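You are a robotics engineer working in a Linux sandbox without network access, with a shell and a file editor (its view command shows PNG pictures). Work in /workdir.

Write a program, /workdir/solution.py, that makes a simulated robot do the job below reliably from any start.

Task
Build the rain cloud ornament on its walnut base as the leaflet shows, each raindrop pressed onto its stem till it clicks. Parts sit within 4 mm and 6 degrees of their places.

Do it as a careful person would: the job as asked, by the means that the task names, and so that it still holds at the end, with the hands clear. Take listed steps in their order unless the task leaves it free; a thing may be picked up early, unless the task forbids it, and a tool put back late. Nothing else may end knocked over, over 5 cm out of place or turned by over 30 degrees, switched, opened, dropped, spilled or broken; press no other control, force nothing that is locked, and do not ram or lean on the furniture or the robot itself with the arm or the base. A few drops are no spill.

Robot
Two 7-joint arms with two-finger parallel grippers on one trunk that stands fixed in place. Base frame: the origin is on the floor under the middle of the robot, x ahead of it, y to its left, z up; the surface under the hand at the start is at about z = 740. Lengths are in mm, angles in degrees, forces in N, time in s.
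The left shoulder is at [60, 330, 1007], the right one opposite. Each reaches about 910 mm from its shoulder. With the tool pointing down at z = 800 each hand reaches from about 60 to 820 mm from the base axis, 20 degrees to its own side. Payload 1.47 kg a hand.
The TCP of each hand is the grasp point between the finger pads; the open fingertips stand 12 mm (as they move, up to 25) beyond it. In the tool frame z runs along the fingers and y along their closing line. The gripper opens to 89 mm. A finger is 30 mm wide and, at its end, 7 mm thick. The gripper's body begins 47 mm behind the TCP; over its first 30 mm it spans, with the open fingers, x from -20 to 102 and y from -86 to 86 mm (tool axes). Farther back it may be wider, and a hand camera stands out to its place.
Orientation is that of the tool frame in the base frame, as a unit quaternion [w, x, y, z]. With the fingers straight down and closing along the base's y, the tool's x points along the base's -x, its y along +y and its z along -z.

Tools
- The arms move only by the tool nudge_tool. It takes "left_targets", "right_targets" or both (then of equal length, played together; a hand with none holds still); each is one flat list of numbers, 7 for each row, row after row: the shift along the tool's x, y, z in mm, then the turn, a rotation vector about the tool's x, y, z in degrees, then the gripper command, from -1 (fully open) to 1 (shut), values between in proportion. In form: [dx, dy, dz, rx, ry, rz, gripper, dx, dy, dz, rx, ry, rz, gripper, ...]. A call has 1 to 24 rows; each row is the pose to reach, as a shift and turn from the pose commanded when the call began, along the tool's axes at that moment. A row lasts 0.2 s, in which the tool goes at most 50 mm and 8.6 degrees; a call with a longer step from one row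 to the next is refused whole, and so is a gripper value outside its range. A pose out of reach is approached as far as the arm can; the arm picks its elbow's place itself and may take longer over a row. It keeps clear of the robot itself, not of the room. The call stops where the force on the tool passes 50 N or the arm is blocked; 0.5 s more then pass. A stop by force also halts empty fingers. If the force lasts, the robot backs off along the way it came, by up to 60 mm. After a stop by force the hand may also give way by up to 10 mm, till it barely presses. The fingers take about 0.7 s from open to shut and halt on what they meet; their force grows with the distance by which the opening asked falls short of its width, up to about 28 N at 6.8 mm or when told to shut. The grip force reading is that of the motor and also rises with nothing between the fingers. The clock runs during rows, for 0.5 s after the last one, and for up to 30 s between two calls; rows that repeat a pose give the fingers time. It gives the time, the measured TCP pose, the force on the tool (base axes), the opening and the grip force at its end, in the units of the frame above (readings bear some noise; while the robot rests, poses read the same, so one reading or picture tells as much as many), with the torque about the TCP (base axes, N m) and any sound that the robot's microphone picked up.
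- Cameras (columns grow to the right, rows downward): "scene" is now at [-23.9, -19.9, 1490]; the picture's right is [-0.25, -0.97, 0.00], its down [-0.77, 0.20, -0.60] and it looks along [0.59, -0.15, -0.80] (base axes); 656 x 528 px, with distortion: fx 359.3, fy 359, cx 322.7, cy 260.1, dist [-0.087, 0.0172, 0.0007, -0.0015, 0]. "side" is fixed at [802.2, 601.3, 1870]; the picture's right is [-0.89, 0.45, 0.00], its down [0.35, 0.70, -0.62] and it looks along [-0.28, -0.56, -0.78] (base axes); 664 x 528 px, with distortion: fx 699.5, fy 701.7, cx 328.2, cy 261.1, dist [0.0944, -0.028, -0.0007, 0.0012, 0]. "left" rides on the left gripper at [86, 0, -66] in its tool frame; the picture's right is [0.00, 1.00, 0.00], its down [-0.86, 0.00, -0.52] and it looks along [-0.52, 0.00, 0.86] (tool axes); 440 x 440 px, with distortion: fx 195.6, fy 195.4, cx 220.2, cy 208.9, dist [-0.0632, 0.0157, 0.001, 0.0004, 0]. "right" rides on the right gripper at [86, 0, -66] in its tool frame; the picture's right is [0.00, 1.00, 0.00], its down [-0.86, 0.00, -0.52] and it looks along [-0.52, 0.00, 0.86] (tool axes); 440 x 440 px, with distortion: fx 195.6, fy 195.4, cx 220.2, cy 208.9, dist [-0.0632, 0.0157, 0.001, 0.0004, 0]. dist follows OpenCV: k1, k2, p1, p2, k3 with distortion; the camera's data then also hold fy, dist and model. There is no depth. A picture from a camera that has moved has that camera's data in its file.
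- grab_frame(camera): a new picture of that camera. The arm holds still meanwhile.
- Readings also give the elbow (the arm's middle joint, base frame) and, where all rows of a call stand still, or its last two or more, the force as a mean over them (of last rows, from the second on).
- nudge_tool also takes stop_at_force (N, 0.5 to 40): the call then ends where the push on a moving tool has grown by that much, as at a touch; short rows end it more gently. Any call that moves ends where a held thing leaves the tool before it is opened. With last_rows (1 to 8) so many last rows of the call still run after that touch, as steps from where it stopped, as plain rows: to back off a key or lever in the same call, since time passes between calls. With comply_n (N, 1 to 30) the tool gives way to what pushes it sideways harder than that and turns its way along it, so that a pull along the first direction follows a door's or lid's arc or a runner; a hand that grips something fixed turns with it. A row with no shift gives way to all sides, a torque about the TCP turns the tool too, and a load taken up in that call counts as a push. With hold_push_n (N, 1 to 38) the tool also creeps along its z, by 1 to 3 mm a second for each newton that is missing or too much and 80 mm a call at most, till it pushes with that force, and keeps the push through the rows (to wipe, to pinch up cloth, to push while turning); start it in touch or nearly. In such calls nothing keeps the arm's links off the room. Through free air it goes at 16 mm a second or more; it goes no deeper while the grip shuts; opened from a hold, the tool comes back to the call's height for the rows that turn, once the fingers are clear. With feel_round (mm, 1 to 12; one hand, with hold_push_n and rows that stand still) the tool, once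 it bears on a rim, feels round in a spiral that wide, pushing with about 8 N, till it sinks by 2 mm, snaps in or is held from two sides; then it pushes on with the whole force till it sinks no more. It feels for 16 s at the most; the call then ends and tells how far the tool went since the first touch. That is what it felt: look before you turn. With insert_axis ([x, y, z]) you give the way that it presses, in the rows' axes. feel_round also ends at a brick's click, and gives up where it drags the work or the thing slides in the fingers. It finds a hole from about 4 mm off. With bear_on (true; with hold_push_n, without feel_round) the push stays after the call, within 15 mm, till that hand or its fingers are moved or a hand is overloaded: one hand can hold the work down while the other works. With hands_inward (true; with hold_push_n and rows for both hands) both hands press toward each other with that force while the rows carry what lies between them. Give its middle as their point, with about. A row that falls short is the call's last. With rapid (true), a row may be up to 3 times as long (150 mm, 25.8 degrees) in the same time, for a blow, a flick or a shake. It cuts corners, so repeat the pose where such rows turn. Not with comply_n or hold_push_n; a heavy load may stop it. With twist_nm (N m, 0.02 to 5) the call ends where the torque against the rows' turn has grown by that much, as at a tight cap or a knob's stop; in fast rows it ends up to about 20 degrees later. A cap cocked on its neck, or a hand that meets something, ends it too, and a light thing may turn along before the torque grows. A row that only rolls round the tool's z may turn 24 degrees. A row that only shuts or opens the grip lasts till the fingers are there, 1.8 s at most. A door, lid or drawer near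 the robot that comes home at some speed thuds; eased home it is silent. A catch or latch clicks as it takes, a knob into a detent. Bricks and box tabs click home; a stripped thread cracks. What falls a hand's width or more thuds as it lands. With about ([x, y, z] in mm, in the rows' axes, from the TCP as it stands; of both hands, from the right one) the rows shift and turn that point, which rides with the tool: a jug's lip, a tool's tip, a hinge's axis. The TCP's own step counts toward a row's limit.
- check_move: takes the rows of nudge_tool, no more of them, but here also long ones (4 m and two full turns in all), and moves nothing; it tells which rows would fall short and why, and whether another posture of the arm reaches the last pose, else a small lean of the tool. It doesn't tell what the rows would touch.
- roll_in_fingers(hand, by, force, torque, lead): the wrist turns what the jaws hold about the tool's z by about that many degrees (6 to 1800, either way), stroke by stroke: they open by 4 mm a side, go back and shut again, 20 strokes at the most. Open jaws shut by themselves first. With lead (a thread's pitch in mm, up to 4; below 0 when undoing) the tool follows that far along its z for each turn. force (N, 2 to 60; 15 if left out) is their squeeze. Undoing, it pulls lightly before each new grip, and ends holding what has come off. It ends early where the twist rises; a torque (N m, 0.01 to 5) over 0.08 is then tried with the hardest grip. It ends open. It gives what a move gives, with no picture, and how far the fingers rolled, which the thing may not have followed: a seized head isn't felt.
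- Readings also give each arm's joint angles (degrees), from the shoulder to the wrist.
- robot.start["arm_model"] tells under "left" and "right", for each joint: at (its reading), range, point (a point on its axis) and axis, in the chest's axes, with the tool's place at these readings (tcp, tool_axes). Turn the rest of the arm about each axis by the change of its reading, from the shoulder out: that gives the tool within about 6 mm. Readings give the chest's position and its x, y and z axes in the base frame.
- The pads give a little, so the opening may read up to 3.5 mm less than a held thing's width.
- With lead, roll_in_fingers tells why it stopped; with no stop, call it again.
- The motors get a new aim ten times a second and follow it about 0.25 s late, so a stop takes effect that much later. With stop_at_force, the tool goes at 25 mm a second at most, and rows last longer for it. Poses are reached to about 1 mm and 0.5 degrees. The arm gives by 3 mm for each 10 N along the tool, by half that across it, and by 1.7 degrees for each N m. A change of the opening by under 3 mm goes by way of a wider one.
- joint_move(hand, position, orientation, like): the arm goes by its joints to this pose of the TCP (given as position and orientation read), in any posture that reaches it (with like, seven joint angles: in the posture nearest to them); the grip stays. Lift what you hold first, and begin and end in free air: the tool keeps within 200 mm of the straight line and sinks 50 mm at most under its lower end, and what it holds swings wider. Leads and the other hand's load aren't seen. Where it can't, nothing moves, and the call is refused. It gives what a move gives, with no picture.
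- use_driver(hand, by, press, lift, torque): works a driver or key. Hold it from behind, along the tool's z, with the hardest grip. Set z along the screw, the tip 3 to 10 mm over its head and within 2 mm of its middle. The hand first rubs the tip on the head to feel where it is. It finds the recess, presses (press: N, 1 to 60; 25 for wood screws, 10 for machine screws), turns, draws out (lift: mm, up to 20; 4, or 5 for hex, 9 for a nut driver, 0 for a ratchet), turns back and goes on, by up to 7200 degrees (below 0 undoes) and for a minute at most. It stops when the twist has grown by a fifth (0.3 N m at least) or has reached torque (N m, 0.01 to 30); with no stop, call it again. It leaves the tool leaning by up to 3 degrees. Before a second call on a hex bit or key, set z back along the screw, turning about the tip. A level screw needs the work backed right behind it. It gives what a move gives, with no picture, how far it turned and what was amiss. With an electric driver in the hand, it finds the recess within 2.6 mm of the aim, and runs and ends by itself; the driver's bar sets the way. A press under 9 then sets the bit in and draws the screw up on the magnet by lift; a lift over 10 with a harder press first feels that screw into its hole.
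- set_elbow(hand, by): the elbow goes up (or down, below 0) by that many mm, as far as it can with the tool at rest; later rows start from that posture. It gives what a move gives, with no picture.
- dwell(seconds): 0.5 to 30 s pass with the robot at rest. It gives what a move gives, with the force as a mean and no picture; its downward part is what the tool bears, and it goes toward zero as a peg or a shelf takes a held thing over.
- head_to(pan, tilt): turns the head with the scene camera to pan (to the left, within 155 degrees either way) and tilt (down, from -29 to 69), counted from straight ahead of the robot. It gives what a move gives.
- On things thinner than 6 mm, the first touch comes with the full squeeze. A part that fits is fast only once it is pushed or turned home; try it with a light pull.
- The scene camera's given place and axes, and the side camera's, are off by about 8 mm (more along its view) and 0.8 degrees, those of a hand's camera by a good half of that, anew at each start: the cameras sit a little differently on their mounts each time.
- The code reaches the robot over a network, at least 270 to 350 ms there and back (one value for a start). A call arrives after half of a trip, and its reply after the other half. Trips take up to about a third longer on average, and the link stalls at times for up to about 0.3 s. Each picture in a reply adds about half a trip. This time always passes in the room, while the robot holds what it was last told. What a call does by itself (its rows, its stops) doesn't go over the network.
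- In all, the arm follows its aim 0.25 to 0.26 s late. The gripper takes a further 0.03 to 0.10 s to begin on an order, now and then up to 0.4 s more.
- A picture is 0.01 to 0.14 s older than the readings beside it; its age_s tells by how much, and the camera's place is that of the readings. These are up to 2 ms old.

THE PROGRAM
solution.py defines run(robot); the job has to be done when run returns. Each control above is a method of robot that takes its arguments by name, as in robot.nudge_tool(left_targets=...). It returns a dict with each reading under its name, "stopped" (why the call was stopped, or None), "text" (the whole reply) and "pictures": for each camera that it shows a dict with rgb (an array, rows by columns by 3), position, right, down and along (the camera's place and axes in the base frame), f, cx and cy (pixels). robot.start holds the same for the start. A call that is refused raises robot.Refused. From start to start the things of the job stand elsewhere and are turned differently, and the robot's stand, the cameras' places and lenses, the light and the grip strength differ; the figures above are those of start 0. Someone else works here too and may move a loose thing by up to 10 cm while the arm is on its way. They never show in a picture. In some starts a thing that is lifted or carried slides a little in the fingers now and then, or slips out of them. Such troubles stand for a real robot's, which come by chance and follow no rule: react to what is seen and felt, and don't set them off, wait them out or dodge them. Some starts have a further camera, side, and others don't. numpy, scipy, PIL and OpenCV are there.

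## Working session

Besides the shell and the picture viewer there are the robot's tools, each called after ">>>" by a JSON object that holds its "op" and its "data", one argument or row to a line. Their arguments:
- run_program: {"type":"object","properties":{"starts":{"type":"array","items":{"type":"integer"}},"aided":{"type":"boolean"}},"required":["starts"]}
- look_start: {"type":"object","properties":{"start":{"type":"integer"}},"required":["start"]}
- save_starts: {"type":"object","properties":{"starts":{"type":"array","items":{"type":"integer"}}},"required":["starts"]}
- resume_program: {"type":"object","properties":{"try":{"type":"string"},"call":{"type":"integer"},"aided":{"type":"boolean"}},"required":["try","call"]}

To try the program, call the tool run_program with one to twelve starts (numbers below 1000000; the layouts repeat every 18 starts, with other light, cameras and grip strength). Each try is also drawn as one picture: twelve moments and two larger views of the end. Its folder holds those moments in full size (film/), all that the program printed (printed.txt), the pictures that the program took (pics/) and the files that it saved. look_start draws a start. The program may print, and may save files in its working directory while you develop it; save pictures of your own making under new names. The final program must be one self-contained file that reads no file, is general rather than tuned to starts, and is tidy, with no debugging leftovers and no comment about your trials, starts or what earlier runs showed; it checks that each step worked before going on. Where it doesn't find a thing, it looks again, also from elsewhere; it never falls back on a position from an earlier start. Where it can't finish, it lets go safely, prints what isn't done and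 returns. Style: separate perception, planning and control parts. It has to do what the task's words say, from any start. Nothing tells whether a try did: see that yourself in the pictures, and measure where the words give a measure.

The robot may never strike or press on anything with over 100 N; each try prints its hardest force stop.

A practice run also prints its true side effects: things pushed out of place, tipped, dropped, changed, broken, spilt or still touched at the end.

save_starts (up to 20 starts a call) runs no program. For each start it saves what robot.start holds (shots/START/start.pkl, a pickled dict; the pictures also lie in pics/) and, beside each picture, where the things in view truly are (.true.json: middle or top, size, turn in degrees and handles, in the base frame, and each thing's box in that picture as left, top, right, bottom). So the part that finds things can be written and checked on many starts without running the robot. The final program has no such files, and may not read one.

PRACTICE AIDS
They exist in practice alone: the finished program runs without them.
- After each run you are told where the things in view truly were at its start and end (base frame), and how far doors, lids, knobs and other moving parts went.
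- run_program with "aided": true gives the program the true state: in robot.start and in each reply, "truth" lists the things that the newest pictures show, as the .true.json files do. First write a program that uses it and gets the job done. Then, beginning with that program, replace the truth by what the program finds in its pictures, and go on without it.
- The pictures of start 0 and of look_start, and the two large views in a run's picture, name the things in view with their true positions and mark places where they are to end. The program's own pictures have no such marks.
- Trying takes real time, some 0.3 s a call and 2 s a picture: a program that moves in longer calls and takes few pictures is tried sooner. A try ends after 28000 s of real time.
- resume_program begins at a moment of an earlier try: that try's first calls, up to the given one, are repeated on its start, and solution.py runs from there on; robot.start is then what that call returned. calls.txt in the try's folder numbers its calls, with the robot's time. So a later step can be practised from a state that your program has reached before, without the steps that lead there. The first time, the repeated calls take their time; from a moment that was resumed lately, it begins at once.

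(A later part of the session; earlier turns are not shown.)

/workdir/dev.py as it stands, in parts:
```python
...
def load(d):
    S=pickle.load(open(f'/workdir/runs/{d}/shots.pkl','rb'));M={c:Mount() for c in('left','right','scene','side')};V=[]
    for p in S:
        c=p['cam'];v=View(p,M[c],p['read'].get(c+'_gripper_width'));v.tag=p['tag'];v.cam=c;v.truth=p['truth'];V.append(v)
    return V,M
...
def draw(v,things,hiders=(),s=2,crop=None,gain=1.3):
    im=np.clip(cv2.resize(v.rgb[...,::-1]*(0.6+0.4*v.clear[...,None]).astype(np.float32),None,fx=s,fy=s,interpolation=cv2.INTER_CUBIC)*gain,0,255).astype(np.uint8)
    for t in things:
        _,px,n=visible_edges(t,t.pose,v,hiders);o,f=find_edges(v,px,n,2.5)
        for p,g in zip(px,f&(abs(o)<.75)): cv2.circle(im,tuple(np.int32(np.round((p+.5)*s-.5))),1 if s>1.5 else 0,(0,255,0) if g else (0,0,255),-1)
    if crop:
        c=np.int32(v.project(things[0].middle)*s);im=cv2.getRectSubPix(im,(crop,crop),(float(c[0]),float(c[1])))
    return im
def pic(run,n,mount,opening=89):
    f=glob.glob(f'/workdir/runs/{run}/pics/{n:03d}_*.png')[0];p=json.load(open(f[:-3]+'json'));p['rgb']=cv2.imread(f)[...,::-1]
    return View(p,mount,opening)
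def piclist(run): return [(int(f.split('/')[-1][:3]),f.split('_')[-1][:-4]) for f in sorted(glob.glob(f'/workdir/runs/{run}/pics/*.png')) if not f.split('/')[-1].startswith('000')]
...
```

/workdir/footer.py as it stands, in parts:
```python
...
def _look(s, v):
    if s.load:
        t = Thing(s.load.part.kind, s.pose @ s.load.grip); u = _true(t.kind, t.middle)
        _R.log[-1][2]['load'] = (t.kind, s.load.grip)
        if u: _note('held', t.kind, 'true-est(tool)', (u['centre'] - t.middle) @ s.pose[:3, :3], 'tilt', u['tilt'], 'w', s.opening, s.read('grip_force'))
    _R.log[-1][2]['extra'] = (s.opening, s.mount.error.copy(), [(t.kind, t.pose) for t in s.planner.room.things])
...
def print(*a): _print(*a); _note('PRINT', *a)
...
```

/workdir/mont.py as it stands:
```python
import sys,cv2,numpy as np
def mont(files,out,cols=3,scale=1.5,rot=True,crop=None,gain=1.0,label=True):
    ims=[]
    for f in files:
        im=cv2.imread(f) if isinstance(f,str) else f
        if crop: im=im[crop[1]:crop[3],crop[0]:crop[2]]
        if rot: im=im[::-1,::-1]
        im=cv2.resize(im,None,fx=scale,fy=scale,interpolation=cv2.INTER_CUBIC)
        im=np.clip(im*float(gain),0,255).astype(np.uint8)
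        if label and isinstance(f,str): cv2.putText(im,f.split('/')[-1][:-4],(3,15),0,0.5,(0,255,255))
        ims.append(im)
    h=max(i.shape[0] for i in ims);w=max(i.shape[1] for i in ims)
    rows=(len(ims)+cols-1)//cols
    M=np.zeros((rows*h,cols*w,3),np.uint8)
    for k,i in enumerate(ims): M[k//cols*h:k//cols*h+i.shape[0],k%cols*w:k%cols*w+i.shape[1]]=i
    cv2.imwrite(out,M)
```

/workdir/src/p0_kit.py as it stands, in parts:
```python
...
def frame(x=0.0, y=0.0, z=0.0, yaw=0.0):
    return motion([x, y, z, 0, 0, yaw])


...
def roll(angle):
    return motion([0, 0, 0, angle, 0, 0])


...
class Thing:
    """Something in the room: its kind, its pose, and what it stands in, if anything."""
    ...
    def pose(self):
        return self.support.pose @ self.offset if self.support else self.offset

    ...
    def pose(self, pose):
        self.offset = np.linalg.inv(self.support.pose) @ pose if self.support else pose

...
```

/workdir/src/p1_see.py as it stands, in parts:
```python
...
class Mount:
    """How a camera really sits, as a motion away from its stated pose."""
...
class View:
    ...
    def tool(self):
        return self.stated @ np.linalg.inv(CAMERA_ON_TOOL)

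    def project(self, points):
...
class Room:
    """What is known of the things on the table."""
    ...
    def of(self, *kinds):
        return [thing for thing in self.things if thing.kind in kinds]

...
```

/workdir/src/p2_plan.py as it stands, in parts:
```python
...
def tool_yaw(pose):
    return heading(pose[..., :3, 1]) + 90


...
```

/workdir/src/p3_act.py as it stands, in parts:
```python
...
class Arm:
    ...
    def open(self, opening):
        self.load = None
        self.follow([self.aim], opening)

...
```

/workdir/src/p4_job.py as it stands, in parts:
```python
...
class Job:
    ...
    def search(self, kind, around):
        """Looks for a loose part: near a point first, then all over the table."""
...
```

>>> {"op": "run_program", "data": {
  "starts": [0,2,4,6,8,9,10,12,13,14,15,17],
  "aided": true
}}

```text
start 0: the program ran to its end; ended at 686 s after 360 calls; force stops 0; side effects: none; picture: runs/011_start0/film.png
truly, at the start (base frame, mm): walnut base middle [422.0, -240.0, 753.0], turned -168.0 degrees; brass post middle [642.0, 110.0, 832.0], turned -90.0 degrees; brass post middle [642.0, -10.0, 832.0], turned -90.0 degrees; short stem middle [598.0, 90.0, 775.0], turned -90.0 degrees; long stem middle [642.0, 70.0, 795.0], turned -90.0 degrees; short stem middle [598.0, 50.0, 775.0], turned -90.0 degrees; long stem middle [642.0, 30.0, 795.0], turned -90.0 degrees; short stem middle [598.0, 10.0, 775.0], turned -90.0 degrees; white cloud middle [707.0, -408.0, 793.0], turned -86.0 degrees; small gray cloud middle [540.0, -410.0, 779.0], turned -90.0 degrees; sun middle [540.0, -500.0, 790.0], turned -90.0 degrees; raindrop middle [605.0, -239.0, 758.0], turned -68.0 degrees; raindrop middle [466.0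, 200.0, 758.0], turned -175.0 degrees; raindrop middle [630.0, -181.0, 758.0], turned 31.0 degrees; raindrop middle [494.0, 98.0, 758.0], turned -146.0 degrees; raindrop middle [503.0, -86.0, 758.0], turned 9.0 degrees
truly, at the end (base frame, mm): walnut base middle [421.0, -240.0, 753.0], turned -168.0 degrees; brass post middle [314.0, -263.0, 835.0], turned -27.0 degrees; brass post middle [529.0, -218.0, 835.0], turned -78.0 degrees; short stem middle [492.0, -226.0, 778.0], turned -123.0 degrees; long stem middle [386.0, -248.0, 798.0], turned -33.0 degrees; short stem middle [422.0, -241.0, 778.0], turned 162.0 degrees; long stem middle [456.0, -233.0, 798.0], turned 163.0 degrees; short stem middle [351.0, -255.0, 778.0], turned 147.0 degrees; white cloud middle [421.0, -240.0, 956.0], turned 12.0 degrees; small gray cloud middle [480.0, -228.0, 1002.0], turned -168.0 degrees; sun middle [362.0, -252.0, 1013.0], turned -168.0 degrees; raindrop middle [456.0, -233.0, 857.0], turned -56.0 degrees; raindrop middle [386.0, -248.0, 857.0], turned 101.0 degrees; raindrop middle [351.0, -255.0, 817.0], turned 27.0 degrees; raindrop middle [422.0, -241.0, 817.0], turned 136.0 degrees; raindrop middle [492.0, -226.0, 817.0], turned -8.0 degrees
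long stem at -36 mm: the long stem didn't go in
raindrop at -36 mm: the fingers missed the raindrop
The ornament is built.
t 686.3 cpu 34

start 2: the program ran to its end; ended at 584 s after 298 calls; force stops 0; side effects: none; picture: runs/011_start2/film.png
truly, at the start (base frame, mm): walnut base middle [581.0, -189.0, 753.0], turned -92.0 degrees; brass post middle [642.0, 110.0, 832.0], turned -90.0 degrees; brass post middle [642.0, -10.0, 832.0], turned -90.0 degrees; short stem middle [598.0, 90.0, 775.0], turned -90.0 degrees; long stem middle [642.0, 70.0, 795.0], turned -90.0 degrees; short stem middle [598.0, 50.0, 775.0], turned -90.0 degrees; long stem middle [642.0, 30.0, 795.0], turned -90.0 degrees; short stem middle [598.0, 10.0, 775.0], turned -90.0 degrees; white cloud middle [721.0, -431.0, 793.0], turned -95.0 degrees; small gray cloud middle [540.0, -410.0, 779.0], turned -90.0 degrees; sun middle [540.0, -500.0, 790.0], turned -90.0 degrees; raindrop middle [680.0, -74.0, 758.0], turned 48.0 degrees; raindrop middle [525.0, 88.0, 758.0], turned -23.0 degrees; raindrop middle [363.0, -98.0, 758.0], turned -77.0 degrees; raindrop middle [424.0, -130.0, 758.0], turned -19.0 degrees; raindrop middle [397.0, -320.0, 758.0], turned 35.0 degrees
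truly, at the end (base frame, mm): walnut base middle [581.0, -187.0, 753.0], turned -92.0 degrees; brass post middle [577.0, -297.0, 835.0], turned -92.0 degrees; brass post middle [585.0, -77.0, 835.0], turned -137.0 degrees; short stem middle [580.0, -187.0, 778.0], turned -123.0 degrees; long stem middle [579.0, -223.0, 798.0], turned -47.0 degrees; short stem middle [583.0, -115.0, 778.0], turned -107.0 degrees; long stem middle [582.0, -151.0, 798.0], turned -137.0 degrees; short stem middle [578.0, -259.0, 778.0], turned -167.0 degrees; white cloud middle [581.0, -187.0, 956.0], turned 88.0 degrees; small gray cloud middle [584.0, -127.0, 1002.0], turned -92.0 degrees; sun middle [579.0, -248.0, 1013.0], turned -92.0 degrees; raindrop middle [579.0, -223.0, 857.0], turned 61.0 degrees; raindrop middle [580.0, -187.0, 817.0], turned -71.0 degrees; raindrop middle [578.0, -259.0, 817.0], turned -107.0 degrees; raindrop middle [583.0, -115.0, 817.0], turned -37.0 degrees; raindrop middle [582.0, -151.0, 857.0], turned 65.0 degrees
The ornament is built.
t 584.2 cpu 31

start 4: the program ran to its end; ended at 564 s after 295 calls; force stops 0; side effects: none; picture: runs/011_start4/film.png
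truly, at the start (base frame, mm): walnut base middle [553.0, -214.0, 753.0], turned -80.0 degrees; brass post middle [642.0, 110.0, 832.0], turned -90.0 degrees; brass post middle [642.0, -10.0, 832.0], turned -90.0 degrees; short stem middle [598.0, 90.0, 775.0], turned -90.0 degrees; long stem middle [642.0, 70.0, 795.0], turned -90.0 degrees; short stem middle [598.0, 50.0, 775.0], turned -90.0 degrees; long stem middle [642.0, 30.0, 795.0], turned -90.0 degrees; short stem middle [598.0, 10.0, 775.0], turned -90.0 degrees; white cloud middle [702.0, -429.0, 793.0], turned -89.0 degrees; small gray cloud middle [540.0, -410.0, 779.0], turned -90.0 degrees; sun middle [540.0, -500.0, 790.0], turned -90.0 degrees; raindrop middle [701.0, -43.0, 758.0], turned 135.0 degrees; raindrop middle [482.0, 55.0, 758.0], turned 96.0 degrees; raindrop middle [394.0, -95.0, 758.0], turned -42.0 degrees; raindrop middle [709.0, -142.0, 758.0], turned 128.0 degrees; raindrop middle [420.0, -181.0, 758.0], turned 64.0 degrees
truly, at the end (base frame, mm): walnut base middle [553.0, -214.0, 753.0], turned -80.0 degrees; brass post middle [572.0, -322.0, 835.0], turned -80.0 degrees; brass post middle [533.0, -105.0, 835.0], turned -125.0 degrees; short stem middle [553.0, -214.0, 778.0], turned -125.0 degrees; long stem middle [559.0, -249.0, 798.0], turned -34.0 degrees; short stem middle [540.0, -143.0, 778.0], turned -110.0 degrees; long stem middle [547.0, -178.0, 798.0], turned -125.0 degrees; short stem middle [566.0, -284.0, 778.0], turned -170.0 degrees; white cloud middle [553.0, -214.0, 956.0], turned -80.0 degrees; small gray cloud middle [542.0, -155.0, 1002.0], turned -80.0 degrees; sun middle [563.0, -273.0, 1013.0], turned -80.0 degrees; raindrop middle [559.0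, -249.0, 857.0], turned 131.0 degrees; raindrop middle [553.0, -214.0, 817.0], turned 62.0 degrees; raindrop middle [540.0, -143.0, 817.0], turned -62.0 degrees; raindrop middle [547.0, -178.0, 857.0], turned 91.0 degrees; raindrop middle [566.0, -284.0, 817.0], turned 46.0 degrees
The ornament is built.
t 564.3 cpu 31

start 6: the program ran to its end; ended at 616 s after 295 calls; force stops 0; side effects: none; picture: runs/011_start6/film.png
truly, at the start (base frame, mm): walnut base middle [474.0, -213.0, 753.0], turned 0.0 degrees; brass post middle [642.0, 110.0, 832.0], turned -90.0 degrees; brass post middle [642.0, -10.0, 832.0], turned -90.0 degrees; short stem middle [598.0, 90.0, 775.0], turned -90.0 degrees; long stem middle [642.0, 70.0, 795.0], turned -90.0 degrees; short stem middle [598.0, 50.0, 775.0], turned -90.0 degrees; long stem middle [642.0, 30.0, 795.0], turned -90.0 degrees; short stem middle [598.0, 10.0, 775.0], turned -90.0 degrees; white cloud middle [733.0, -433.0, 793.0], turned -116.0 degrees; small gray cloud middle [540.0, -410.0, 779.0], turned -90.0 degrees; sun middle [540.0, -500.0, 790.0], turned -90.0 degrees; raindrop middle [375.0, 60.0, 758.0], turned 98.0 degrees; raindrop middle [704.0, -71.0, 758.0], turned -173.0 degrees; raindrop middle [665.0, -213.0, 758.0], turned -95.0 degrees; raindrop middle [631.0, -102.0, 758.0], turned 144.0 degrees; raindrop middle [460.0, 8.0, 758.0], turned 80.0 degrees
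truly, at the end (base frame, mm): walnut base middle [474.0, -213.0, 753.0], turned 0.0 degrees; brass post middle [585.0, -213.0, 835.0], turned -75.0 degrees; brass post middle [364.0, -213.0, 835.0], turned -120.0 degrees; short stem middle [403.0, -213.0, 778.0], turned -165.0 degrees; long stem middle [510.0, -213.0, 798.0], turned -135.0 degrees; short stem middle [474.0, -213.0, 778.0], turned -120.0 degrees; long stem middle [439.0, -213.0, 798.0], turned -121.0 degrees; short stem middle [547.0, -213.0, 778.0], turned -166.0 degrees; white cloud middle [474.0, -213.0, 956.0], turned 180.0 degrees; small gray cloud middle [414.0, -212.0, 1002.0], turned 0.0 degrees; sun middle [535.0, -214.0, 1013.0], turned 0.0 degrees; raindrop middle [403.0, -213.0, 817.0], turned 71.0 degrees; raindrop middle [439.0, -213.0, 857.0], turned -82.0 degrees; raindrop middle [510.0, -213.0, 857.0], turned -44.0 degrees; raindrop middle [547.0, -213.0, 817.0], turned 114.0 degrees; raindrop middle [474.0, -213.0, 817.0], turned 52.0 degrees
raindrop at +72 mm: the raindrop is no longer where it was
The ornament is built.
t 615.5 cpu 35

start 8: the program ran to its end; ended at 605 s after 300 calls; force stops 0; side effects: none; picture: runs/011_start8/film.png
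truly, at the start (base frame, mm): walnut base middle [590.0, -200.0, 753.0], turned -86.0 degrees; brass post middle [642.0, 110.0, 832.0], turned -90.0 degrees; brass post middle [642.0, -10.0, 832.0], turned -90.0 degrees; short stem middle [598.0, 90.0, 775.0], turned -90.0 degrees; long stem middle [642.0, 70.0, 795.0], turned -90.0 degrees; short stem middle [598.0, 50.0, 775.0], turned -90.0 degrees; long stem middle [642.0, 30.0, 795.0], turned -90.0 degrees; short stem middle [598.0, 10.0, 775.0], turned -90.0 degrees; white cloud middle [703.0, -427.0, 793.0], turned -99.0 degrees; small gray cloud middle [540.0, -410.0, 779.0], turned -90.0 degrees; sun middle [540.0, -500.0, 790.0], turned -90.0 degrees; raindrop middle [336.0, 12.0, 758.0], turned 145.0 degrees; raindrop middle [388.0, -81.0, 758.0], turned -47.0 degrees; raindrop middle [468.0, 102.0, 758.0], turned 151.0 degrees; raindrop middle [677.0, 177.0, 758.0], turned 152.0 degrees; raindrop middle [477.0, -176.0, 758.0], turned -167.0 degrees
truly, at the end (base frame, mm): walnut base middle [590.0, -200.0, 753.0], turned -86.0 degrees; brass post middle [597.0, -310.0, 835.0], turned -87.0 degrees; brass post middle [583.0, -91.0, 835.0], turned -131.0 degrees; short stem middle [590.0, -200.0, 778.0], turned -117.0 degrees; long stem middle [592.0, -236.0, 798.0], turned -41.0 degrees; short stem middle [586.0, -128.0, 778.0], turned -102.0 degrees; long stem middle [587.0, -164.0, 798.0], turned -131.0 degrees; short stem middle [595.0, -272.0, 778.0], turned -116.0 degrees; white cloud middle [591.0, -200.0, 956.0], turned -86.0 degrees; small gray cloud middle [587.0, -140.0, 1002.0], turned -86.0 degrees; sun middle [595.0, -261.0, 1013.0], turned -86.0 degrees; raindrop middle [586.0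, -128.0, 817.0], turned 119.0 degrees; raindrop middle [595.0, -272.0, 817.0], turned -75.0 degrees; raindrop middle [590.0, -200.0, 817.0], turned 109.0 degrees; raindrop middle [592.0, -236.0, 857.0], turned 108.0 degrees; raindrop middle [587.0, -164.0, 857.0], turned -178.0 degrees
raindrop at +36 mm: there is no free way for the hand
raindrop at +36 mm: there is no free way for the hand
raindrop at +36 mm: there is no free way for the hand
The ornament is built.
t 604.4 cpu 36

start 9: the program ran to its end; ended at 644 s after 339 calls; force stops 0; side effects: none; picture: runs/011_start9/film.png
truly, at the start (base frame, mm): walnut base middle [379.0, -283.0, 753.0], turned -168.0 degrees; brass post middle [642.0, 110.0, 832.0], turned -90.0 degrees; brass post middle [642.0, -10.0, 832.0], turned -90.0 degrees; short stem middle [598.0, 90.0, 775.0], turned -90.0 degrees; long stem middle [642.0, 70.0, 795.0], turned -90.0 degrees; short stem middle [598.0, 50.0, 775.0], turned -90.0 degrees; long stem middle [642.0, 30.0, 795.0], turned -90.0 degrees; short stem middle [598.0, 10.0, 775.0], turned -90.0 degrees; white cloud middle [655.0, -443.0, 793.0], turned -114.0 degrees; small gray cloud middle [540.0, -410.0, 779.0], turned -90.0 degrees; sun middle [540.0, -500.0, 790.0], turned -90.0 degrees; raindrop middle [519.0, 102.0, 758.0], turned 158.0 degrees; raindrop middle [314.0, 17.0, 758.0], turned 112.0 degrees; raindrop middle [603.0, -245.0, 758.0], turned -25.0 degrees; raindrop middle [351.0, -155.0, 758.0], turned -169.0 degrees; raindrop middle [410.0, -57.0, 758.0], turned 91.0 degrees
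truly, at the end (base frame, mm): walnut base middle [379.0, -282.0, 753.0], turned -168.0 degrees; brass post middle [271.0, -305.0, 835.0], turned -18.0 degrees; brass post middle [486.0, -259.0, 835.0], turned 147.0 degrees; short stem middle [449.0, -267.0, 778.0], turned -153.0 degrees; long stem middle [344.0, -290.0, 798.0], turned 42.0 degrees; short stem middle [379.0, -282.0, 778.0], turned 147.0 degrees; long stem middle [414.0, -274.0, 798.0], turned 163.0 degrees; short stem middle [308.0, -297.0, 778.0], turned 147.0 degrees; white cloud middle [379.0, -282.0, 956.0], turned -168.0 degrees; small gray cloud middle [438.0, -270.0, 1002.0], turned -168.0 degrees; sun middle [320.0, -295.0, 1013.0], turned -168.0 degrees; raindrop middle [344.0, -290.0, 857.0], turned 67.0 degrees; raindrop middle [308.0, -297.0, 817.0], turned 65.0 degrees; raindrop middle [379.0, -282.0, 817.0], turned -30.0 degrees; raindrop middle [414.0, -274.0, 857.0], turned 174.0 degrees; raindrop middle [449.0, -267.0, 817.0], turned 58.0 degrees
short stem at -72 mm: the short stem didn't go in
white cloud at +0 mm: the white cloud is no longer where it was
The ornament is built.
t 643.7 cpu 37

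start 10: the program ran to its end; ended at 559 s after 356 calls; force stops 0; side effects: none; picture: runs/011_start10/film.png
truly, at the start (base frame, mm): walnut base middle [417.0, -348.0, 753.0], turned -86.0 degrees; brass post middle [692.0, 60.0, 832.0], turned -90.0 degrees; brass post middle [692.0, -60.0, 832.0], turned -90.0 degrees; short stem middle [648.0, 40.0, 775.0], turned -90.0 degrees; long stem middle [692.0, 20.0, 795.0], turned -90.0 degrees; short stem middle [648.0, 0.0, 775.0], turned -90.0 degrees; long stem middle [692.0, -20.0, 795.0], turned -90.0 degrees; short stem middle [648.0, -40.0, 775.0], turned -90.0 degrees; white cloud middle [675.0, -339.0, 793.0], turned -89.0 degrees; small gray cloud middle [590.0, -460.0, 779.0], turned -90.0 degrees; sun middle [590.0, -550.0, 790.0], turned -90.0 degrees; raindrop middle [548.0, -125.0, 758.0], turned -175.0 degrees; raindrop middle [763.0, -176.0, 758.0], turned 64.0 degrees; raindrop middle [729.0, 86.0, 758.0], turned -38.0 degrees; raindrop middle [778.0, -36.0, 758.0], turned -52.0 degrees; raindrop middle [548.0, 18.0, 758.0], turned 106.0 degrees
truly, at the end (base frame, mm): walnut base middle [416.0, -349.0, 753.0], turned -86.0 degrees; brass post middle [692.0, 60.0, 832.0], turned -90.0 degrees; brass post middle [692.0, -60.0, 832.0], turned -90.0 degrees; short stem middle [411.0, -277.0, 778.0], turned -177.0 degrees; long stem middle [413.0, -313.0, 798.0], turned -56.0 degrees; short stem middle [416.0, -349.0, 778.0], turned 178.0 degrees; long stem middle [418.0, -385.0, 798.0], turned -175.0 degrees; short stem middle [421.0, -420.0, 778.0], turned -28.0 degrees; white cloud middle [675.0, -339.0, 793.0], turned -89.0 degrees; small gray cloud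 middle [590.0, -460.0, 779.0], turned -90.0 degrees; sun middle [590.0, -550.0, 790.0], turned -90.0 degrees; raindrop middle [416.0, -349.0, 817.0], turned 128.0 degrees; raindrop middle [411.0, -277.0, 817.0], turned -8.0 degrees; raindrop middle [729.0, 86.0, 758.0], turned -38.0 degrees; raindrop middle [421.0, -420.0, 817.0], turned -19.0 degrees; raindrop middle [483.0, 6.0, 758.0], turned 107.0 degrees
long stem at +36 mm: the long stem didn't go in
long stem at +36 mm: the long stem didn't go in
raindrop at +0 mm: the raindrop is no longer where it was
raindrop at -36 mm: there is no free way for the hand
raindrop at -36 mm: there is no free way for the hand
raindrop at -36 mm: there is no free way for the hand
raindrop at -36 mm: there is no free way for the hand
Giving up: raindrop at -36 mm failed 4 times
Not done: raindrop at -36 mm; raindrop at +36 mm; post at -110 mm; post at +110 mm; white cloud at +0 mm; sun at +62 mm; gray cloud at -62 mm
t 558.8 cpu 29

start 12: the program ran to its end; ended at 657 s after 336 calls; force stops 0; side effects: none; picture: runs/011_start12/film.png
truly, at the start (base frame, mm): walnut base middle [570.0, -326.0, 753.0], turned 179.0 degrees; brass post middle [692.0, 60.0, 832.0], turned -90.0 degrees; brass post middle [692.0, -60.0, 832.0], turned -90.0 degrees; short stem middle [648.0, 40.0, 775.0], turned -90.0 degrees; long stem middle [692.0, 20.0, 795.0], turned -90.0 degrees; short stem middle [648.0, 0.0, 775.0], turned -90.0 degrees; long stem middle [692.0, -20.0, 795.0], turned -90.0 degrees; short stem middle [648.0, -40.0, 775.0], turned -90.0 degrees; white cloud middle [675.0, -533.0, 793.0], turned -84.0 degrees; small gray cloud middle [590.0, -460.0, 779.0], turned -90.0 degrees; sun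 middle [590.0, -550.0, 790.0], turned -90.0 degrees; raindrop middle [456.0, -54.0, 758.0], turned -74.0 degrees; raindrop middle [549.0, -241.0, 758.0], turned -72.0 degrees; raindrop middle [596.0, -106.0, 758.0], turned 78.0 degrees; raindrop middle [683.0, -158.0, 758.0], turned 8.0 degrees; raindrop middle [534.0, -75.0, 758.0], turned -132.0 degrees
truly, at the end (base frame, mm): walnut base middle [569.0, -327.0, 753.0], turned 180.0 degrees; brass post middle [459.0, -325.0, 835.0], turned -91.0 degrees; brass post middle [679.0, -327.0, 835.0], turned -75.0 degrees; short stem middle [569.0, -327.0, 778.0], turned -120.0 degrees; long stem middle [605.0, -327.0, 798.0], turned -61.0 degrees; short stem middle [641.0, -327.0, 778.0], turned -121.0 degrees; long stem middle [533.0, -327.0, 798.0], turned -120.0 degrees; short stem middle [497.0, -327.0, 778.0], turned -31.0 degrees; white cloud middle [569.0, -325.0, 956.0], turned 179.0 degrees; small gray cloud middle [629.0, -325.0, 1002.0], turned 179.0 degrees; sun middle [509.0, -324.0, 1013.0], turned 179.0 degrees; raindrop middle [641.0, -327.0, 817.0], turned -105.0 degrees; raindrop middle [533.0, -327.0, 857.0], turned -160.0 degrees; raindrop middle [605.0, -327.0, 857.0], turned 17.0 degrees; raindrop middle [569.0, -327.0, 817.0], turned -23.0 degrees; raindrop middle [497.0, -327.0, 817.0], turned -163.0 degrees
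short stem at +72 mm: the short stem didn't go in
The ornament is built.
t 656.8 cpu 30

start 13: the program ran to its end; ended at 556 s after 289 calls; force stops 0; side effects: none; picture: runs/011_start13/film.png
truly, at the start (base frame, mm): walnut base middle [580.0, -204.0, 753.0], turned -90.0 degrees; brass post middle [642.0, 110.0, 832.0], turned -90.0 degrees; brass post middle [642.0, -10.0, 832.0], turned -90.0 degrees; short stem middle [598.0, 90.0, 775.0], turned -90.0 degrees; long stem middle [642.0, 70.0, 795.0], turned -90.0 degrees; short stem middle [598.0, 50.0, 775.0], turned -90.0 degrees; long stem middle [642.0, 30.0, 795.0], turned -90.0 degrees; short stem middle [598.0, 10.0, 775.0], turned -90.0 degrees; white cloud middle [720.0, -402.0, 793.0], turned -102.0 degrees; small gray cloud middle [540.0, -410.0, 779.0], turned -90.0 degrees; sun middle [540.0, -500.0, 790.0], turned -90.0 degrees; raindrop middle [710.0, 95.0, 758.0], turned 130.0 degrees; raindrop middle [715.0, -64.0, 758.0], turned -39.0 degrees; raindrop middle [545.0, 138.0, 758.0], turned 22.0 degrees; raindrop middle [394.0, 66.0, 758.0], turned 97.0 degrees; raindrop middle [432.0, -394.0, 758.0], turned 118.0 degrees
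truly, at the end (base frame, mm): walnut base middle [580.0, -205.0, 753.0], turned -90.0 degrees; brass post middle [580.0, -315.0, 835.0], turned -90.0 degrees; brass post middle [579.0, -95.0, 835.0], turned -135.0 degrees; short stem middle [580.0, -205.0, 778.0], turned -119.0 degrees; long stem middle [580.0, -241.0, 798.0], turned -35.0 degrees; short stem middle [580.0, -133.0, 778.0], turned -105.0 degrees; long stem middle [580.0, -169.0, 798.0], turned -135.0 degrees; short stem middle [580.0, -277.0, 778.0], turned -164.0 degrees; white cloud middle [580.0, -204.0, 956.0], turned -90.0 degrees; small gray cloud middle [579.0, -145.0, 1002.0], turned -90.0 degrees; sun middle [580.0, -265.0, 1013.0], turned -90.0 degrees; raindrop middle [580.0, -241.0, 857.0], turned 129.0 degrees; raindrop middle [580.0, -277.0, 817.0], turned -23.0 degrees; raindrop middle [580.0, -169.0, 857.0], turned -53.0 degrees; raindrop middle [580.0, -205.0, 817.0], turned 53.0 degrees; raindrop middle [580.0, -133.0, 817.0], turned 148.0 degrees
The ornament is built.
t 555.6 cpu 33

start 14: the program ran to its end; ended at 759 s after 378 calls; force stops 0; side effects: none; picture: runs/011_start14/film.png
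truly, at the start (base frame, mm): walnut base middle [570.0, -223.0, 753.0], turned -89.0 degrees; brass post middle [642.0, 60.0, 832.0], turned -90.0 degrees; brass post middle [642.0, -60.0, 832.0], turned -90.0 degrees; short stem middle [598.0, 40.0, 775.0], turned -90.0 degrees; long stem middle [642.0, 20.0, 795.0], turned -90.0 degrees; short stem middle [598.0, 0.0, 775.0], turned -90.0 degrees; long stem middle [642.0, -20.0, 795.0], turned -90.0 degrees; short stem middle [598.0, -40.0, 775.0], turned -90.0 degrees; white cloud middle [678.0, -417.0, 793.0], turned -90.0 degrees; small gray cloud middle [540.0, -460.0, 779.0], turned -90.0 degrees; sun middle [540.0, -550.0, 790.0], turned -90.0 degrees; raindrop middle [515.0, 135.0, 758.0], turned 175.0 degrees; raindrop middle [365.0, -8.0, 758.0], turned -49.0 degrees; raindrop middle [452.0, -38.0, 758.0], turned 21.0 degrees; raindrop middle [406.0, -177.0, 758.0], turned -158.0 degrees; raindrop middle [504.0, 52.0, 758.0], turned 150.0 degrees
truly, at the end (base frame, mm): walnut base middle [569.0, -223.0, 753.0], turned -89.0 degrees; brass post middle [642.0, 60.0, 832.0], turned -90.0 degrees; brass post middle [642.0, -60.0, 832.0], turned -90.0 degrees; short stem middle [569.0, -223.0, 778.0], turned -115.0 degrees; long stem middle [570.0, -259.0, 798.0], turned -104.0 degrees; short stem middle [568.0, -151.0, 778.0], turned -104.0 degrees; long stem middle [569.0, -187.0, 798.0], turned -123.0 degrees; short stem middle [571.0, -295.0, 778.0], turned -57.0 degrees; white cloud middle [678.0, -417.0, 793.0], turned -90.0 degrees; small gray cloud middle [540.0, -460.0, 779.0], turned -90.0 degrees; sun middle [540.0, -550.0, 790.0], turned -90.0 degrees; raindrop middle [569.0, -187.0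, 857.0], turned 114.0 degrees; raindrop middle [637.0, -776.0, 750.0], turned 126.0 degrees; raindrop middle [568.0, -151.0, 817.0], turned -6.0 degrees; raindrop middle [571.0, -295.0, 817.0], turned -175.0 degrees; raindrop middle [569.0, -223.0, 817.0], turned 100.0 degrees
long stem at +36 mm: the long stem didn't go in
raindrop at +72 mm: the raindrop slipped out of the fingers
raindrop at +36 mm: no hand can get at the raindrop
raindrop at +36 mm: no hand can get at the raindrop
raindrop at +36 mm: no hand can get at the raindrop
raindrop at +36 mm: no hand can get at the raindrop
Giving up: raindrop at +36 mm failed 4 times
Not done: raindrop at +36 mm; post at -110 mm; post at +110 mm; white cloud at +0 mm; sun at +62 mm; gray cloud at -62 mm
t 758.7 cpu 48

start 15: the program ran to its end; ended at 586 s after 307 calls; force stops 0; side effects: none; picture: runs/011_start15/film.png
truly, at the start (base frame, mm): walnut base middle [584.0, -214.0, 753.0], turned -92.0 degrees; brass post middle [642.0, 110.0, 832.0], turned -90.0 degrees; brass post middle [642.0, -10.0, 832.0], turned -90.0 degrees; short stem middle [598.0, 90.0, 775.0], turned -90.0 degrees; long stem middle [642.0, 70.0, 795.0], turned -90.0 degrees; short stem middle [598.0, 50.0, 775.0], turned -90.0 degrees; long stem middle [642.0, 30.0, 795.0], turned -90.0 degrees; short stem middle [598.0, 10.0, 775.0], turned -90.0 degrees; white cloud middle [765.0, -406.0, 793.0], turned -78.0 degrees; small gray cloud middle [540.0, -410.0, 779.0], turned -90.0 degrees; sun middle [540.0, -500.0, 790.0], turned -90.0 degrees; raindrop middle [354.0, -176.0, 758.0], turned -152.0 degrees; raindrop middle [450.0, 89.0, 758.0], turned 29.0 degrees; raindrop middle [483.0, -118.0,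 758.0], turned 174.0 degrees; raindrop middle [450.0, -348.0, 758.0], turned -29.0 degrees; raindrop middle [462.0, -6.0, 758.0], turned 157.0 degrees
truly, at the end (base frame, mm): walnut base middle [585.0, -214.0, 753.0], turned -92.0 degrees; brass post middle [580.0, -324.0, 835.0], turned -92.0 degrees; brass post middle [588.0, -104.0, 835.0], turned -137.0 degrees; short stem middle [585.0, -214.0, 778.0], turned -122.0 degrees; long stem middle [583.0, -250.0, 798.0], turned -47.0 degrees; short stem middle [587.0, -142.0, 778.0], turned -105.0 degrees; long stem middle [586.0, -178.0, 798.0], turned -137.0 degrees; short stem middle [582.0, -286.0, 778.0], turned -170.0 degrees; white cloud middle [583.0, -214.0, 956.0], turned 88.0 degrees; small gray cloud middle [585.0, -154.0, 1002.0], turned -92.0 degrees; sun middle [581.0, -274.0, 1013.0], turned -92.0 degrees; raindrop middle [583.0, -250.0, 857.0], turned -154.0 degrees; raindrop middle [585.0, -214.0, 817.0], turned -3.0 degrees; raindrop middle [582.0, -286.0, 817.0], turned 157.0 degrees; raindrop middle [586.0, -178.0, 857.0], turned -32.0 degrees; raindrop middle [587.0, -142.0, 817.0], turned 139.0 degrees
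The ornament is built.
t 586.1 cpu 32

start 17: the program ran to its end; ended at 619 s after 309 calls; force stops 0; side effects: none; picture: runs/011_start17/film.png
truly, at the start (base frame, mm): walnut base middle [577.0, -184.0, 753.0], turned -76.0 degrees; brass post middle [642.0, 110.0, 832.0], turned -90.0 degrees; brass post middle [642.0, -10.0, 832.0], turned -90.0 degrees; short stem middle [598.0, 90.0, 775.0], turned -90.0 degrees; long stem middle [642.0, 70.0, 795.0], turned -90.0 degrees; short stem middle [598.0, 50.0, 775.0], turned -90.0 degrees; long stem middle [642.0, 30.0, 795.0], turned -90.0 degrees; short stem middle [598.0, 10.0, 775.0], turned -90.0 degrees; white cloud middle [754.0, -419.0, 793.0], turned -103.0 degrees; small gray cloud middle [540.0, -410.0, 779.0], turned -90.0 degrees; sun middle [540.0, -500.0, 790.0], turned -90.0 degrees; raindrop middle [686.0, -52.0, 758.0], turned -3.0 degrees; raindrop middle [434.0, 121.0, 758.0], turned 82.0 degrees; raindrop middle [425.0, 20.0, 758.0], turned 65.0 degrees; raindrop middle [369.0, -86.0, 758.0], turned 85.0 degrees; raindrop middle [699.0, 71.0, 758.0], turned -121.0 degrees
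truly, at the end (base frame, mm): walnut base middle [576.0, -185.0, 753.0], turned -76.0 degrees; brass post middle [602.0, -292.0, 835.0], turned -76.0 degrees; brass post middle [549.0, -78.0, 835.0], turned -61.0 degrees; short stem middle [576.0, -184.0, 778.0], turned -121.0 degrees; long stem middle [584.0, -220.0, 798.0], turned -106.0 degrees; short stem middle [559.0, -114.0, 778.0], turned -107.0 degrees; long stem middle [567.0, -150.0, 798.0], turned -121.0 degrees; short stem middle [593.0, -254.0, 778.0], turned -166.0 degrees; white cloud middle [576.0, -185.0, 956.0], turned 104.0 degrees; small gray cloud middle [561.0, -127.0, 1002.0], turned -76.0 degrees; sun middle [590.0, -243.0, 1013.0], turned -76.0 degrees; raindrop middle [567.0, -150.0, 857.0], turned -18.0 degrees; raindrop middle [576.0, -184.0, 817.0], turned 51.0 degrees; raindrop middle [559.0, -114.0, 817.0], turned 48.0 degrees; raindrop middle [593.0, -254.0, 817.0], turned 52.0 degrees; raindrop middle [584.0, -220.0, 857.0], turned 150.0 degrees
raindrop at +36 mm: the raindrop slipped out of the fingers
The ornament is built.
t 618.4 cpu 36
```

```bash
cd /workdir && cat > an.py <<'EOF'
import sys,re,glob,numpy as np
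for d in sorted(glob.glob(f'runs/{sys.argv[1]}_*'),key=lambda d:int(d.split('start')[1])):
    out=[];m=0;h=[]
    for l in open(d+'/notes.txt'):
        w=l.split()
        if w[2]=='TAKE': m=0;h=[]
        if w[2]=='MISS': m+=1
        if w[2]=='held': h.append((int(w[0]),np.array(re.search(r'\[(.*?)\]',l)[1].split(),float),float(re.search(r'tilt (\S+)',l)[1])))
        if w[2]=='SEATED':
            big=[x for x in h if np.linalg.norm(x[1])>2.2 or 1<x[2]<60]
            out.append(w[3][2:4]+str(m)+(f'!{big[0][0]}' if big else ''))
    print(d.split('start')[1],*out)
EOF
python an.py 011; show(){ awk -v a=$2 -v b=$3 '$1>=a && $1<=b' runs/$1/notes.txt | sed 's/  */ /g; s/\[ /[/g; s/ \]/]/g; s/true-est(tool)//' | cut -c1-130; }; show 011_start9 30 66
```

```text
0 sh1 sh0 sh1 lo14 lo1 ra0 ra0 ra0 ra0 ra0 po0 po2 wh0 su4 gr0
2 sh4!42 sh3 sh0 lo0 lo3 ra0!150 ra0 ra0 ra0 ra0 po0 po0 wh0 su0 gr0
4 sh1 sh1 sh0 lo0 lo4 ra0 ra0 ra0 ra0 ra0 po0 po0 wh0 su3 gr1
6 sh1 sh0 sh0 lo1 lo2 ra0 ra0 ra0 ra0 ra0 po0 po0 wh0 su0 gr0
8 sh1 sh1 sh1 lo0 lo3 ra0 ra0 ra0 ra0 ra0 po0 po0!245 wh0 su0 gr0
9 sh14 sh0 sh1 lo0 lo0 ra0 ra0 ra0 ra0 ra0 po0 po0 wh1 su0 gr0
10 sh0 sh4!57 sh3 lo12 lo41!162 ra0 ra0 ra0
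12 sh2 sh0 sh15 lo0 lo1 ra0 ra0 ra0 ra0 ra0 po0 po0 wh0 su3 gr0
13 sh3 sh1 sh1 lo0 lo0 ra0 ra0 ra0 ra0 ra0 po2 po0 wh1 su0 gr0!281
14 sh0 sh1!59 sh0 lo11!93 lo14 ra0 ra0 ra2 ra0
15 sh0 sh2 sh0!82 lo0 lo5 ra0 ra0 ra0 ra0 ra0 po2 po1 wh0 su3 gr0
17 sh0 sh0 sh0 lo1 lo4 ra0!140 ra0 ra0 ra0 ra0 po0 po0 wh0 su0 gr0
33 t72 SURVEY [array([4.7, -3.5, -6.1, -0.1, 0.2, 0.2]), array([1. , -3. , 7.6, -0.2, 0.5, 0.4])] [('leaflet', 760, -109, -87), ('
33 t72 TAKE r short stem [595. 91. 802.] yaw150 tilt-15 cost1.4
38 t97 track rack True 0.97 [0.1 0.2 0.1] true-est None
40 t101 feel 4 [-0.2 0.3 -0.2] [0.1, -0.2, 0.4] 
42 t103 held short stem  [-0.3 0.1 0.] tilt 0 w 8.1 28.6
45 t110 held short stem  [0.9 0.4 -0.5] tilt 0 w 8.1 27.3
45 t110 inhand [-0. 0.4 0.6] [0.4 0. -0.]
45 t110 track base True 1.00 [0. 0.7 0.] true-est [0.3 0.2 0.1]
48 t115 feel 3 [0.1 -0.4 18.4] [-0.2, 0.6, 0.4] stop
48 t115 MISS [-0.2 0.]
49 t115 held short stem  [0.2 0.9 -0.2] tilt 0 w 8.1 28.1
51 t118 feel 3 [0.4 -0.8 18.2] [-0.4, -0.8, 0.0] stop
51 t118 MISS [0.4 -0.3]
52 t118 held short stem  [0.6 0.6 -0.5] tilt 0 w 8.1 27.4
54 t121 feel 3 [-0. -0.1 19.7] [0.2, -0.9, 0.5] stop
54 t121 MISS [-1.4 0.2]
55 t121 held short stem  [0.5 0.1 -0.] tilt 0 w 8.1 27.4
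57 t124 feel 3 [-0.4 -1.3 18.3] [-0.5, 0.8, 0.6] stop
57 t124 MISS [0.4 0.5]
58 t124 held short stem  [0.5 0.3 -0.5] tilt 0 w 8.1 27.5
60 t127 feel 3 [-0.1 -0.5 18.9] [-0.3, -0.7, 1.4] stop
60 t127 MISS [1.7 0.2]
61 t127 held short stem  [0.5 1.1 0.2] tilt 0 w 8.1 27.6
63 t130 feel 3 [0.1 -0.3 19.6] [1.2, 0.1, 0.0] stop
63 t130 MISS [-1.6 -0.5]
64 t130 held short stem  [-0.3 0.5 0.1] tilt 0 w 8.1 27.5
66 t134 feel 3 [-0.2 0.7 19.5] [-0.2, -0.6, 0.9] stop
66 t134 MISS [2.4 -0.6]
```

```bash
cd /workdir && cat >> dev.py <<'EOF'
def rp(r,s='right'):
    p=frame(*r[s+'_position']);p[:3,:3]=Rotation.from_quat(np.roll(r[s+'_orientation'],-1)).as_matrix();return p
@functools.cache
def getlog(run):
    st,L=pickle.load(open(f'/workdir/runs/{run}/log.pkl','rb'));G=[i+1 for i,c in enumerate(L) if c[0]=='grab_frame']
    return st,L,dict(zip(G,piclist(run)))
def at(run,call):
    """view and room as they were at that grab_frame call"""
    st,L,P=getlog(run);r=L[call-1][2];M=Mount();op,M.error,T=r['extra'];v=pic(run,P[call][0],M,op);v.truth=r.get('truth');v.load=r.get('load');v.opening=op;v.cam=P[call][1]
    room=Room();room.things=[Thing(k,p) for k,p in T];room.table=room.of('base')[0].pose[2,3] if room.of('base') else 740.
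    return v,room
def notes(run,*keys): return [(int(l.split()[0]),l.split(None,2)[2].strip()) for l in open(f'/workdir/runs/{run}/notes.txt') if len(l.split())>2 and l.split()[2] in keys]
def runs(n): return sorted((d.split('/')[-1] for d in glob.glob(f'/workdir/runs/{n}_*')),key=lambda d:int(d.split('start')[1]))
import re
def vec(s,i=0): return np.array(re.findall(r'\[(.*?)\]',s)[i].replace(',',' ').split(),float)
EOF
cat > show.sh <<'EOF'
awk -v a=$2 -v b=$3 '$1>=a && $1<=b' runs/$1/notes.txt | grep -Ev "${4:-ZZZ}" | sed 's/  */ /g; s/\[ /[/g; s/ \]/]/g; s/true-est(tool)//' | cut -c1-${5:-130}
EOF
chmod +x show.sh; cat > t9.py <<'EOF'
from dev import *
np.set_printoptions(precision=1)
A=[]
for run in runs('011'):
    st,L,P=getlog(run);out=[]
    for c,l in notes(run,'inhand','MISS','SEATED','feel'):
        if l[:2]=='in': M=[]
        elif l[:2]=='fe': last=c,vec(l)[2]-float(l.split()[1])/2
        elif l[0]=='M': M.append((c,vec(l),last[1]))
        elif M and 'stem' in l:
            a,b=rp(L[M[0][0]-1][2]),rp(L[last[0]-1][2]);F=frame(yaw=tool_yaw(a))[:3,:2];fin=M[0][1]+(b[:3,3]-a[:3,3])@F
            out.append(f'{l[9:11]}{len(M)}{fin}');A+=[(np.linalg.norm(m[1]-fin),m[2]-last[1]) for m in M]
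    print(run[9:],*out)
A=np.array(A)
for a in np.arange(0,3,.4): k=(A[:,0]>=a)&(A[:,0]<a+.4);print(round(a,1),k.sum(),A[k,1].mean().round(1),A[k,1].min().round(1))
ims=[]
for c in (45,49,52,55,58,61,64,67):
    v,room=at('011_start9',c);t=Thing(v.load[0],v.tool@v.load[1]);p=v.project(t.pose[:3,3]);s=10
    im=draw(v,[t,room.of('base')[0]],(),s,gain=2.2);ims.append(cv2.getRectSubPix(im,(330,330),tuple(map(float,(p+.5)*s))))
mont(ims,'pics/m.png',4,1,rot=False)
EOF
python t9.py
```

```text
0 sh1[-0.8  0.2] sh1[-0.6 -0.2] lo1[ 0.3 -0.3]
2 sh4[-1.7 -0.4] sh3[-1.2  0. ] lo3[-0.8  0.7]
4 sh1[-0.4  0.2] sh1[-0.3  0.1] lo4[-1.2  0.4]
6 sh1[-0.5  0.4] lo1[-0.2  0.1] lo2[-1.  -0.6]
8 sh1[0.2 0.1] sh1[-0.2  0. ] sh1[ 0.8 -0.1] lo3[-1.2 -0.6]
9 sh1[0.2 0.5]
10 sh4[-2.3 -0.3] sh3[0.1 0.4] lo12[ 0.5 -0.7] lo13[-3.4 -0.2]
12 sh2[-1.   0.7] sh1[-0.2  0.4] lo1[-0.   0.5]
13 sh3[-0.9  0. ] sh1[0.  0.2] sh1[0.3 0.8]
14 sh1[-0.2  1.3] lo11[0.2 0. ]
15 sh2[-0.6  0.7] lo5[-2.   0.8]
17 lo1[-0.1  0.4] lo4[-1.2  0.3]
0.0 2 16.8 16.7
0.4 11 17.1 16.6
0.8 19 17.2 16.5
1.2 19 17.4 16.8
1.6 15 17.5 17.0
2.0 7 17.8 17.2
2.4 4 18.0 17.8
2.8 5 18.2 17.7
```

View /workdir/pics/m.png

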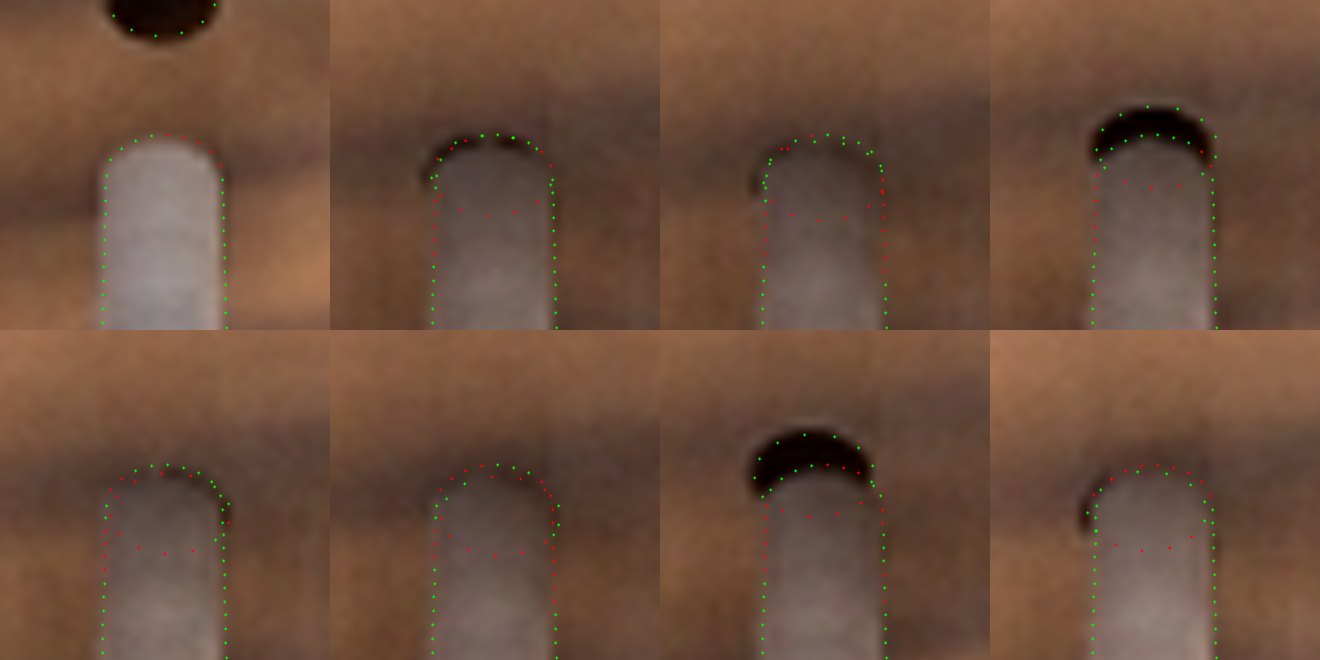

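```bash
cd /workdir && for a in "2 39 43" "2 146 154" "8 241 249" "10 53 61" "10 158 166" "13 277 285" "14 55 63" "14 89 100" "15 78 86" "17 136 144"; do echo "-- $a"; ./show.sh 011_start$a "track|MISS|HEARD|SEATED" 75 | cut -d' ' -f1,3-; done
```

```text
-- 2 39 43
40 feel 4 [-0.5 -0.1 -0.3] [-0.1, -0.7, -0.6] 
42 held short stem  [2. -0.7 0.7] tilt 0 w 8.1 27.6
-- 2 146 154
148 feel 4 [-0.5 -0.2 -0.9] [0.6, -0.3, 0.2] 
150 held raindrop  [2.3 0.1 -0.1] tilt 0 w 24.0 28.3
153 held raindrop  [1.3 -0.3 0.3] tilt 0 w 24.0 28.0
153 inhand [0. -0.1 0.4] [-0.7 -0. -0.]
-- 8 241 249
243 feel 4 [-0.4 0.7 0.2] [0.2, -0.4, 0.2] 
245 held post  [1.8 0.5 -2.2] tilt 2 w 9.9 24.9
248 held post  [2.2 0.9 -1.4] tilt 2 w 9.9 24.7
248 inhand [-0. 0.5 2.] [0.2 0. -0.]
-- 10 53 61
55 feel 4 [0.1 0. 0.6] [0.7, 0.1, -0.6] 
57 held short stem  [2.1 0.7 0.8] tilt 0 w 8.0 27.6
61 held short stem  [3.1 0.1 0.5] tilt 0 w 8.0 28.0
61 inhand [0. 0.3 -2.6] [0.3 -0. 0.]
-- 10 158 166
160 feel 4 [-0.1 0.9 1.1] [-0.4, 0.1, 0.3] 
162 held long stem  [3.8 0.8 1.5] tilt 1 w 8.0 27.7
165 held long stem  [3.8 0.9 1.6] tilt 0 w 8.0 27.5
165 inhand [0.1 0.4 -10.] [0.2 -0.1 -0.]
-- 13 277 285
278 held gray cloud  [0.4 -0.6 -0.] tilt 0 w 9.9 27.2
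281 held gray cloud  [-0.3 -0.1 3.7] tilt 1 w 9.9 26.7
281 inhand [-0. -0.1 -5.9] [-0.1 0. -0.3]
284 feel 3 [0.9 0.7 6.] [-0.7, 0.3, 0.3] stop
285 feel 12 [0.8 0.2 10.5] [0.2, -0.6, 2.0] stop
-- 14 55 63
56 held short stem  [0.3 0.1 0.2] tilt 0 w 7.9 28.4
59 held short stem  [-1.6 0.5 7.4] tilt 1 w 7.9 27.8
59 inhand [0. -1.4 -17.9] [-1.2 -0. 0.]
62 feel 3 [0.2 0.7 26.3] [0.3, -0.8, 0.9] stop
63 held short stem  [-1.6 0.2 6.7] tilt 1 w 7.9 28.1
-- 14 89 100
90 held long stem  [-0.4 -0.6 0.2] tilt 0 w 8.4 27.6
93 held long stem  [-0.4 0.5 3.3] tilt 0 w 8.4 27.9
93 inhand [0. -0.6 -1.5] [-0.4 -0. -0.]
96 feel 3 [-0.4 0.3 22.] [-0.8, -0.1, 0.5] stop
97 held long stem  [0.4 -0.1 2.6] tilt 0 w 8.4 28.0
99 feel 3 [0.1 0. 21.4] [0.5, 0.5, -0.2] stop
100 held long stem  [0.2 0.5 3.] tilt 0 w 8.4 27.9
-- 15 78 86
78 held short stem  [0.9 0.7 0.8] tilt 0 w 8.0 27.8
82 held short stem  [0.9 1.2 3.] tilt 0 w 8.0 28.3
82 inhand [-0. 0.4 -19.6] [0.3 0. -0.]
85 feel 3 [0.8 0.2 3.4] [-0.5, 0.8, 0.4] stop
86 feel 12 [0.4 0.1 7.8] [-0.7, -0.4, 0.5] stop
-- 17 136 144
137 held raindrop  [1.6 -0.1 -0.4] tilt 0 w 23.9 27.6
140 held raindrop  [2.2 -0.4 0.3] tilt 0 w 23.9 28.2
140 inhand [0. -0. 0.5] [1. -0. -0.]
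143 feel 3 [-0.8 0.5 8.] [-1.3, -0.1, 0.0] stop
144 feel 12 [0.2 0.2 5.7] [-2.1, -2.1, 6.8] 
```

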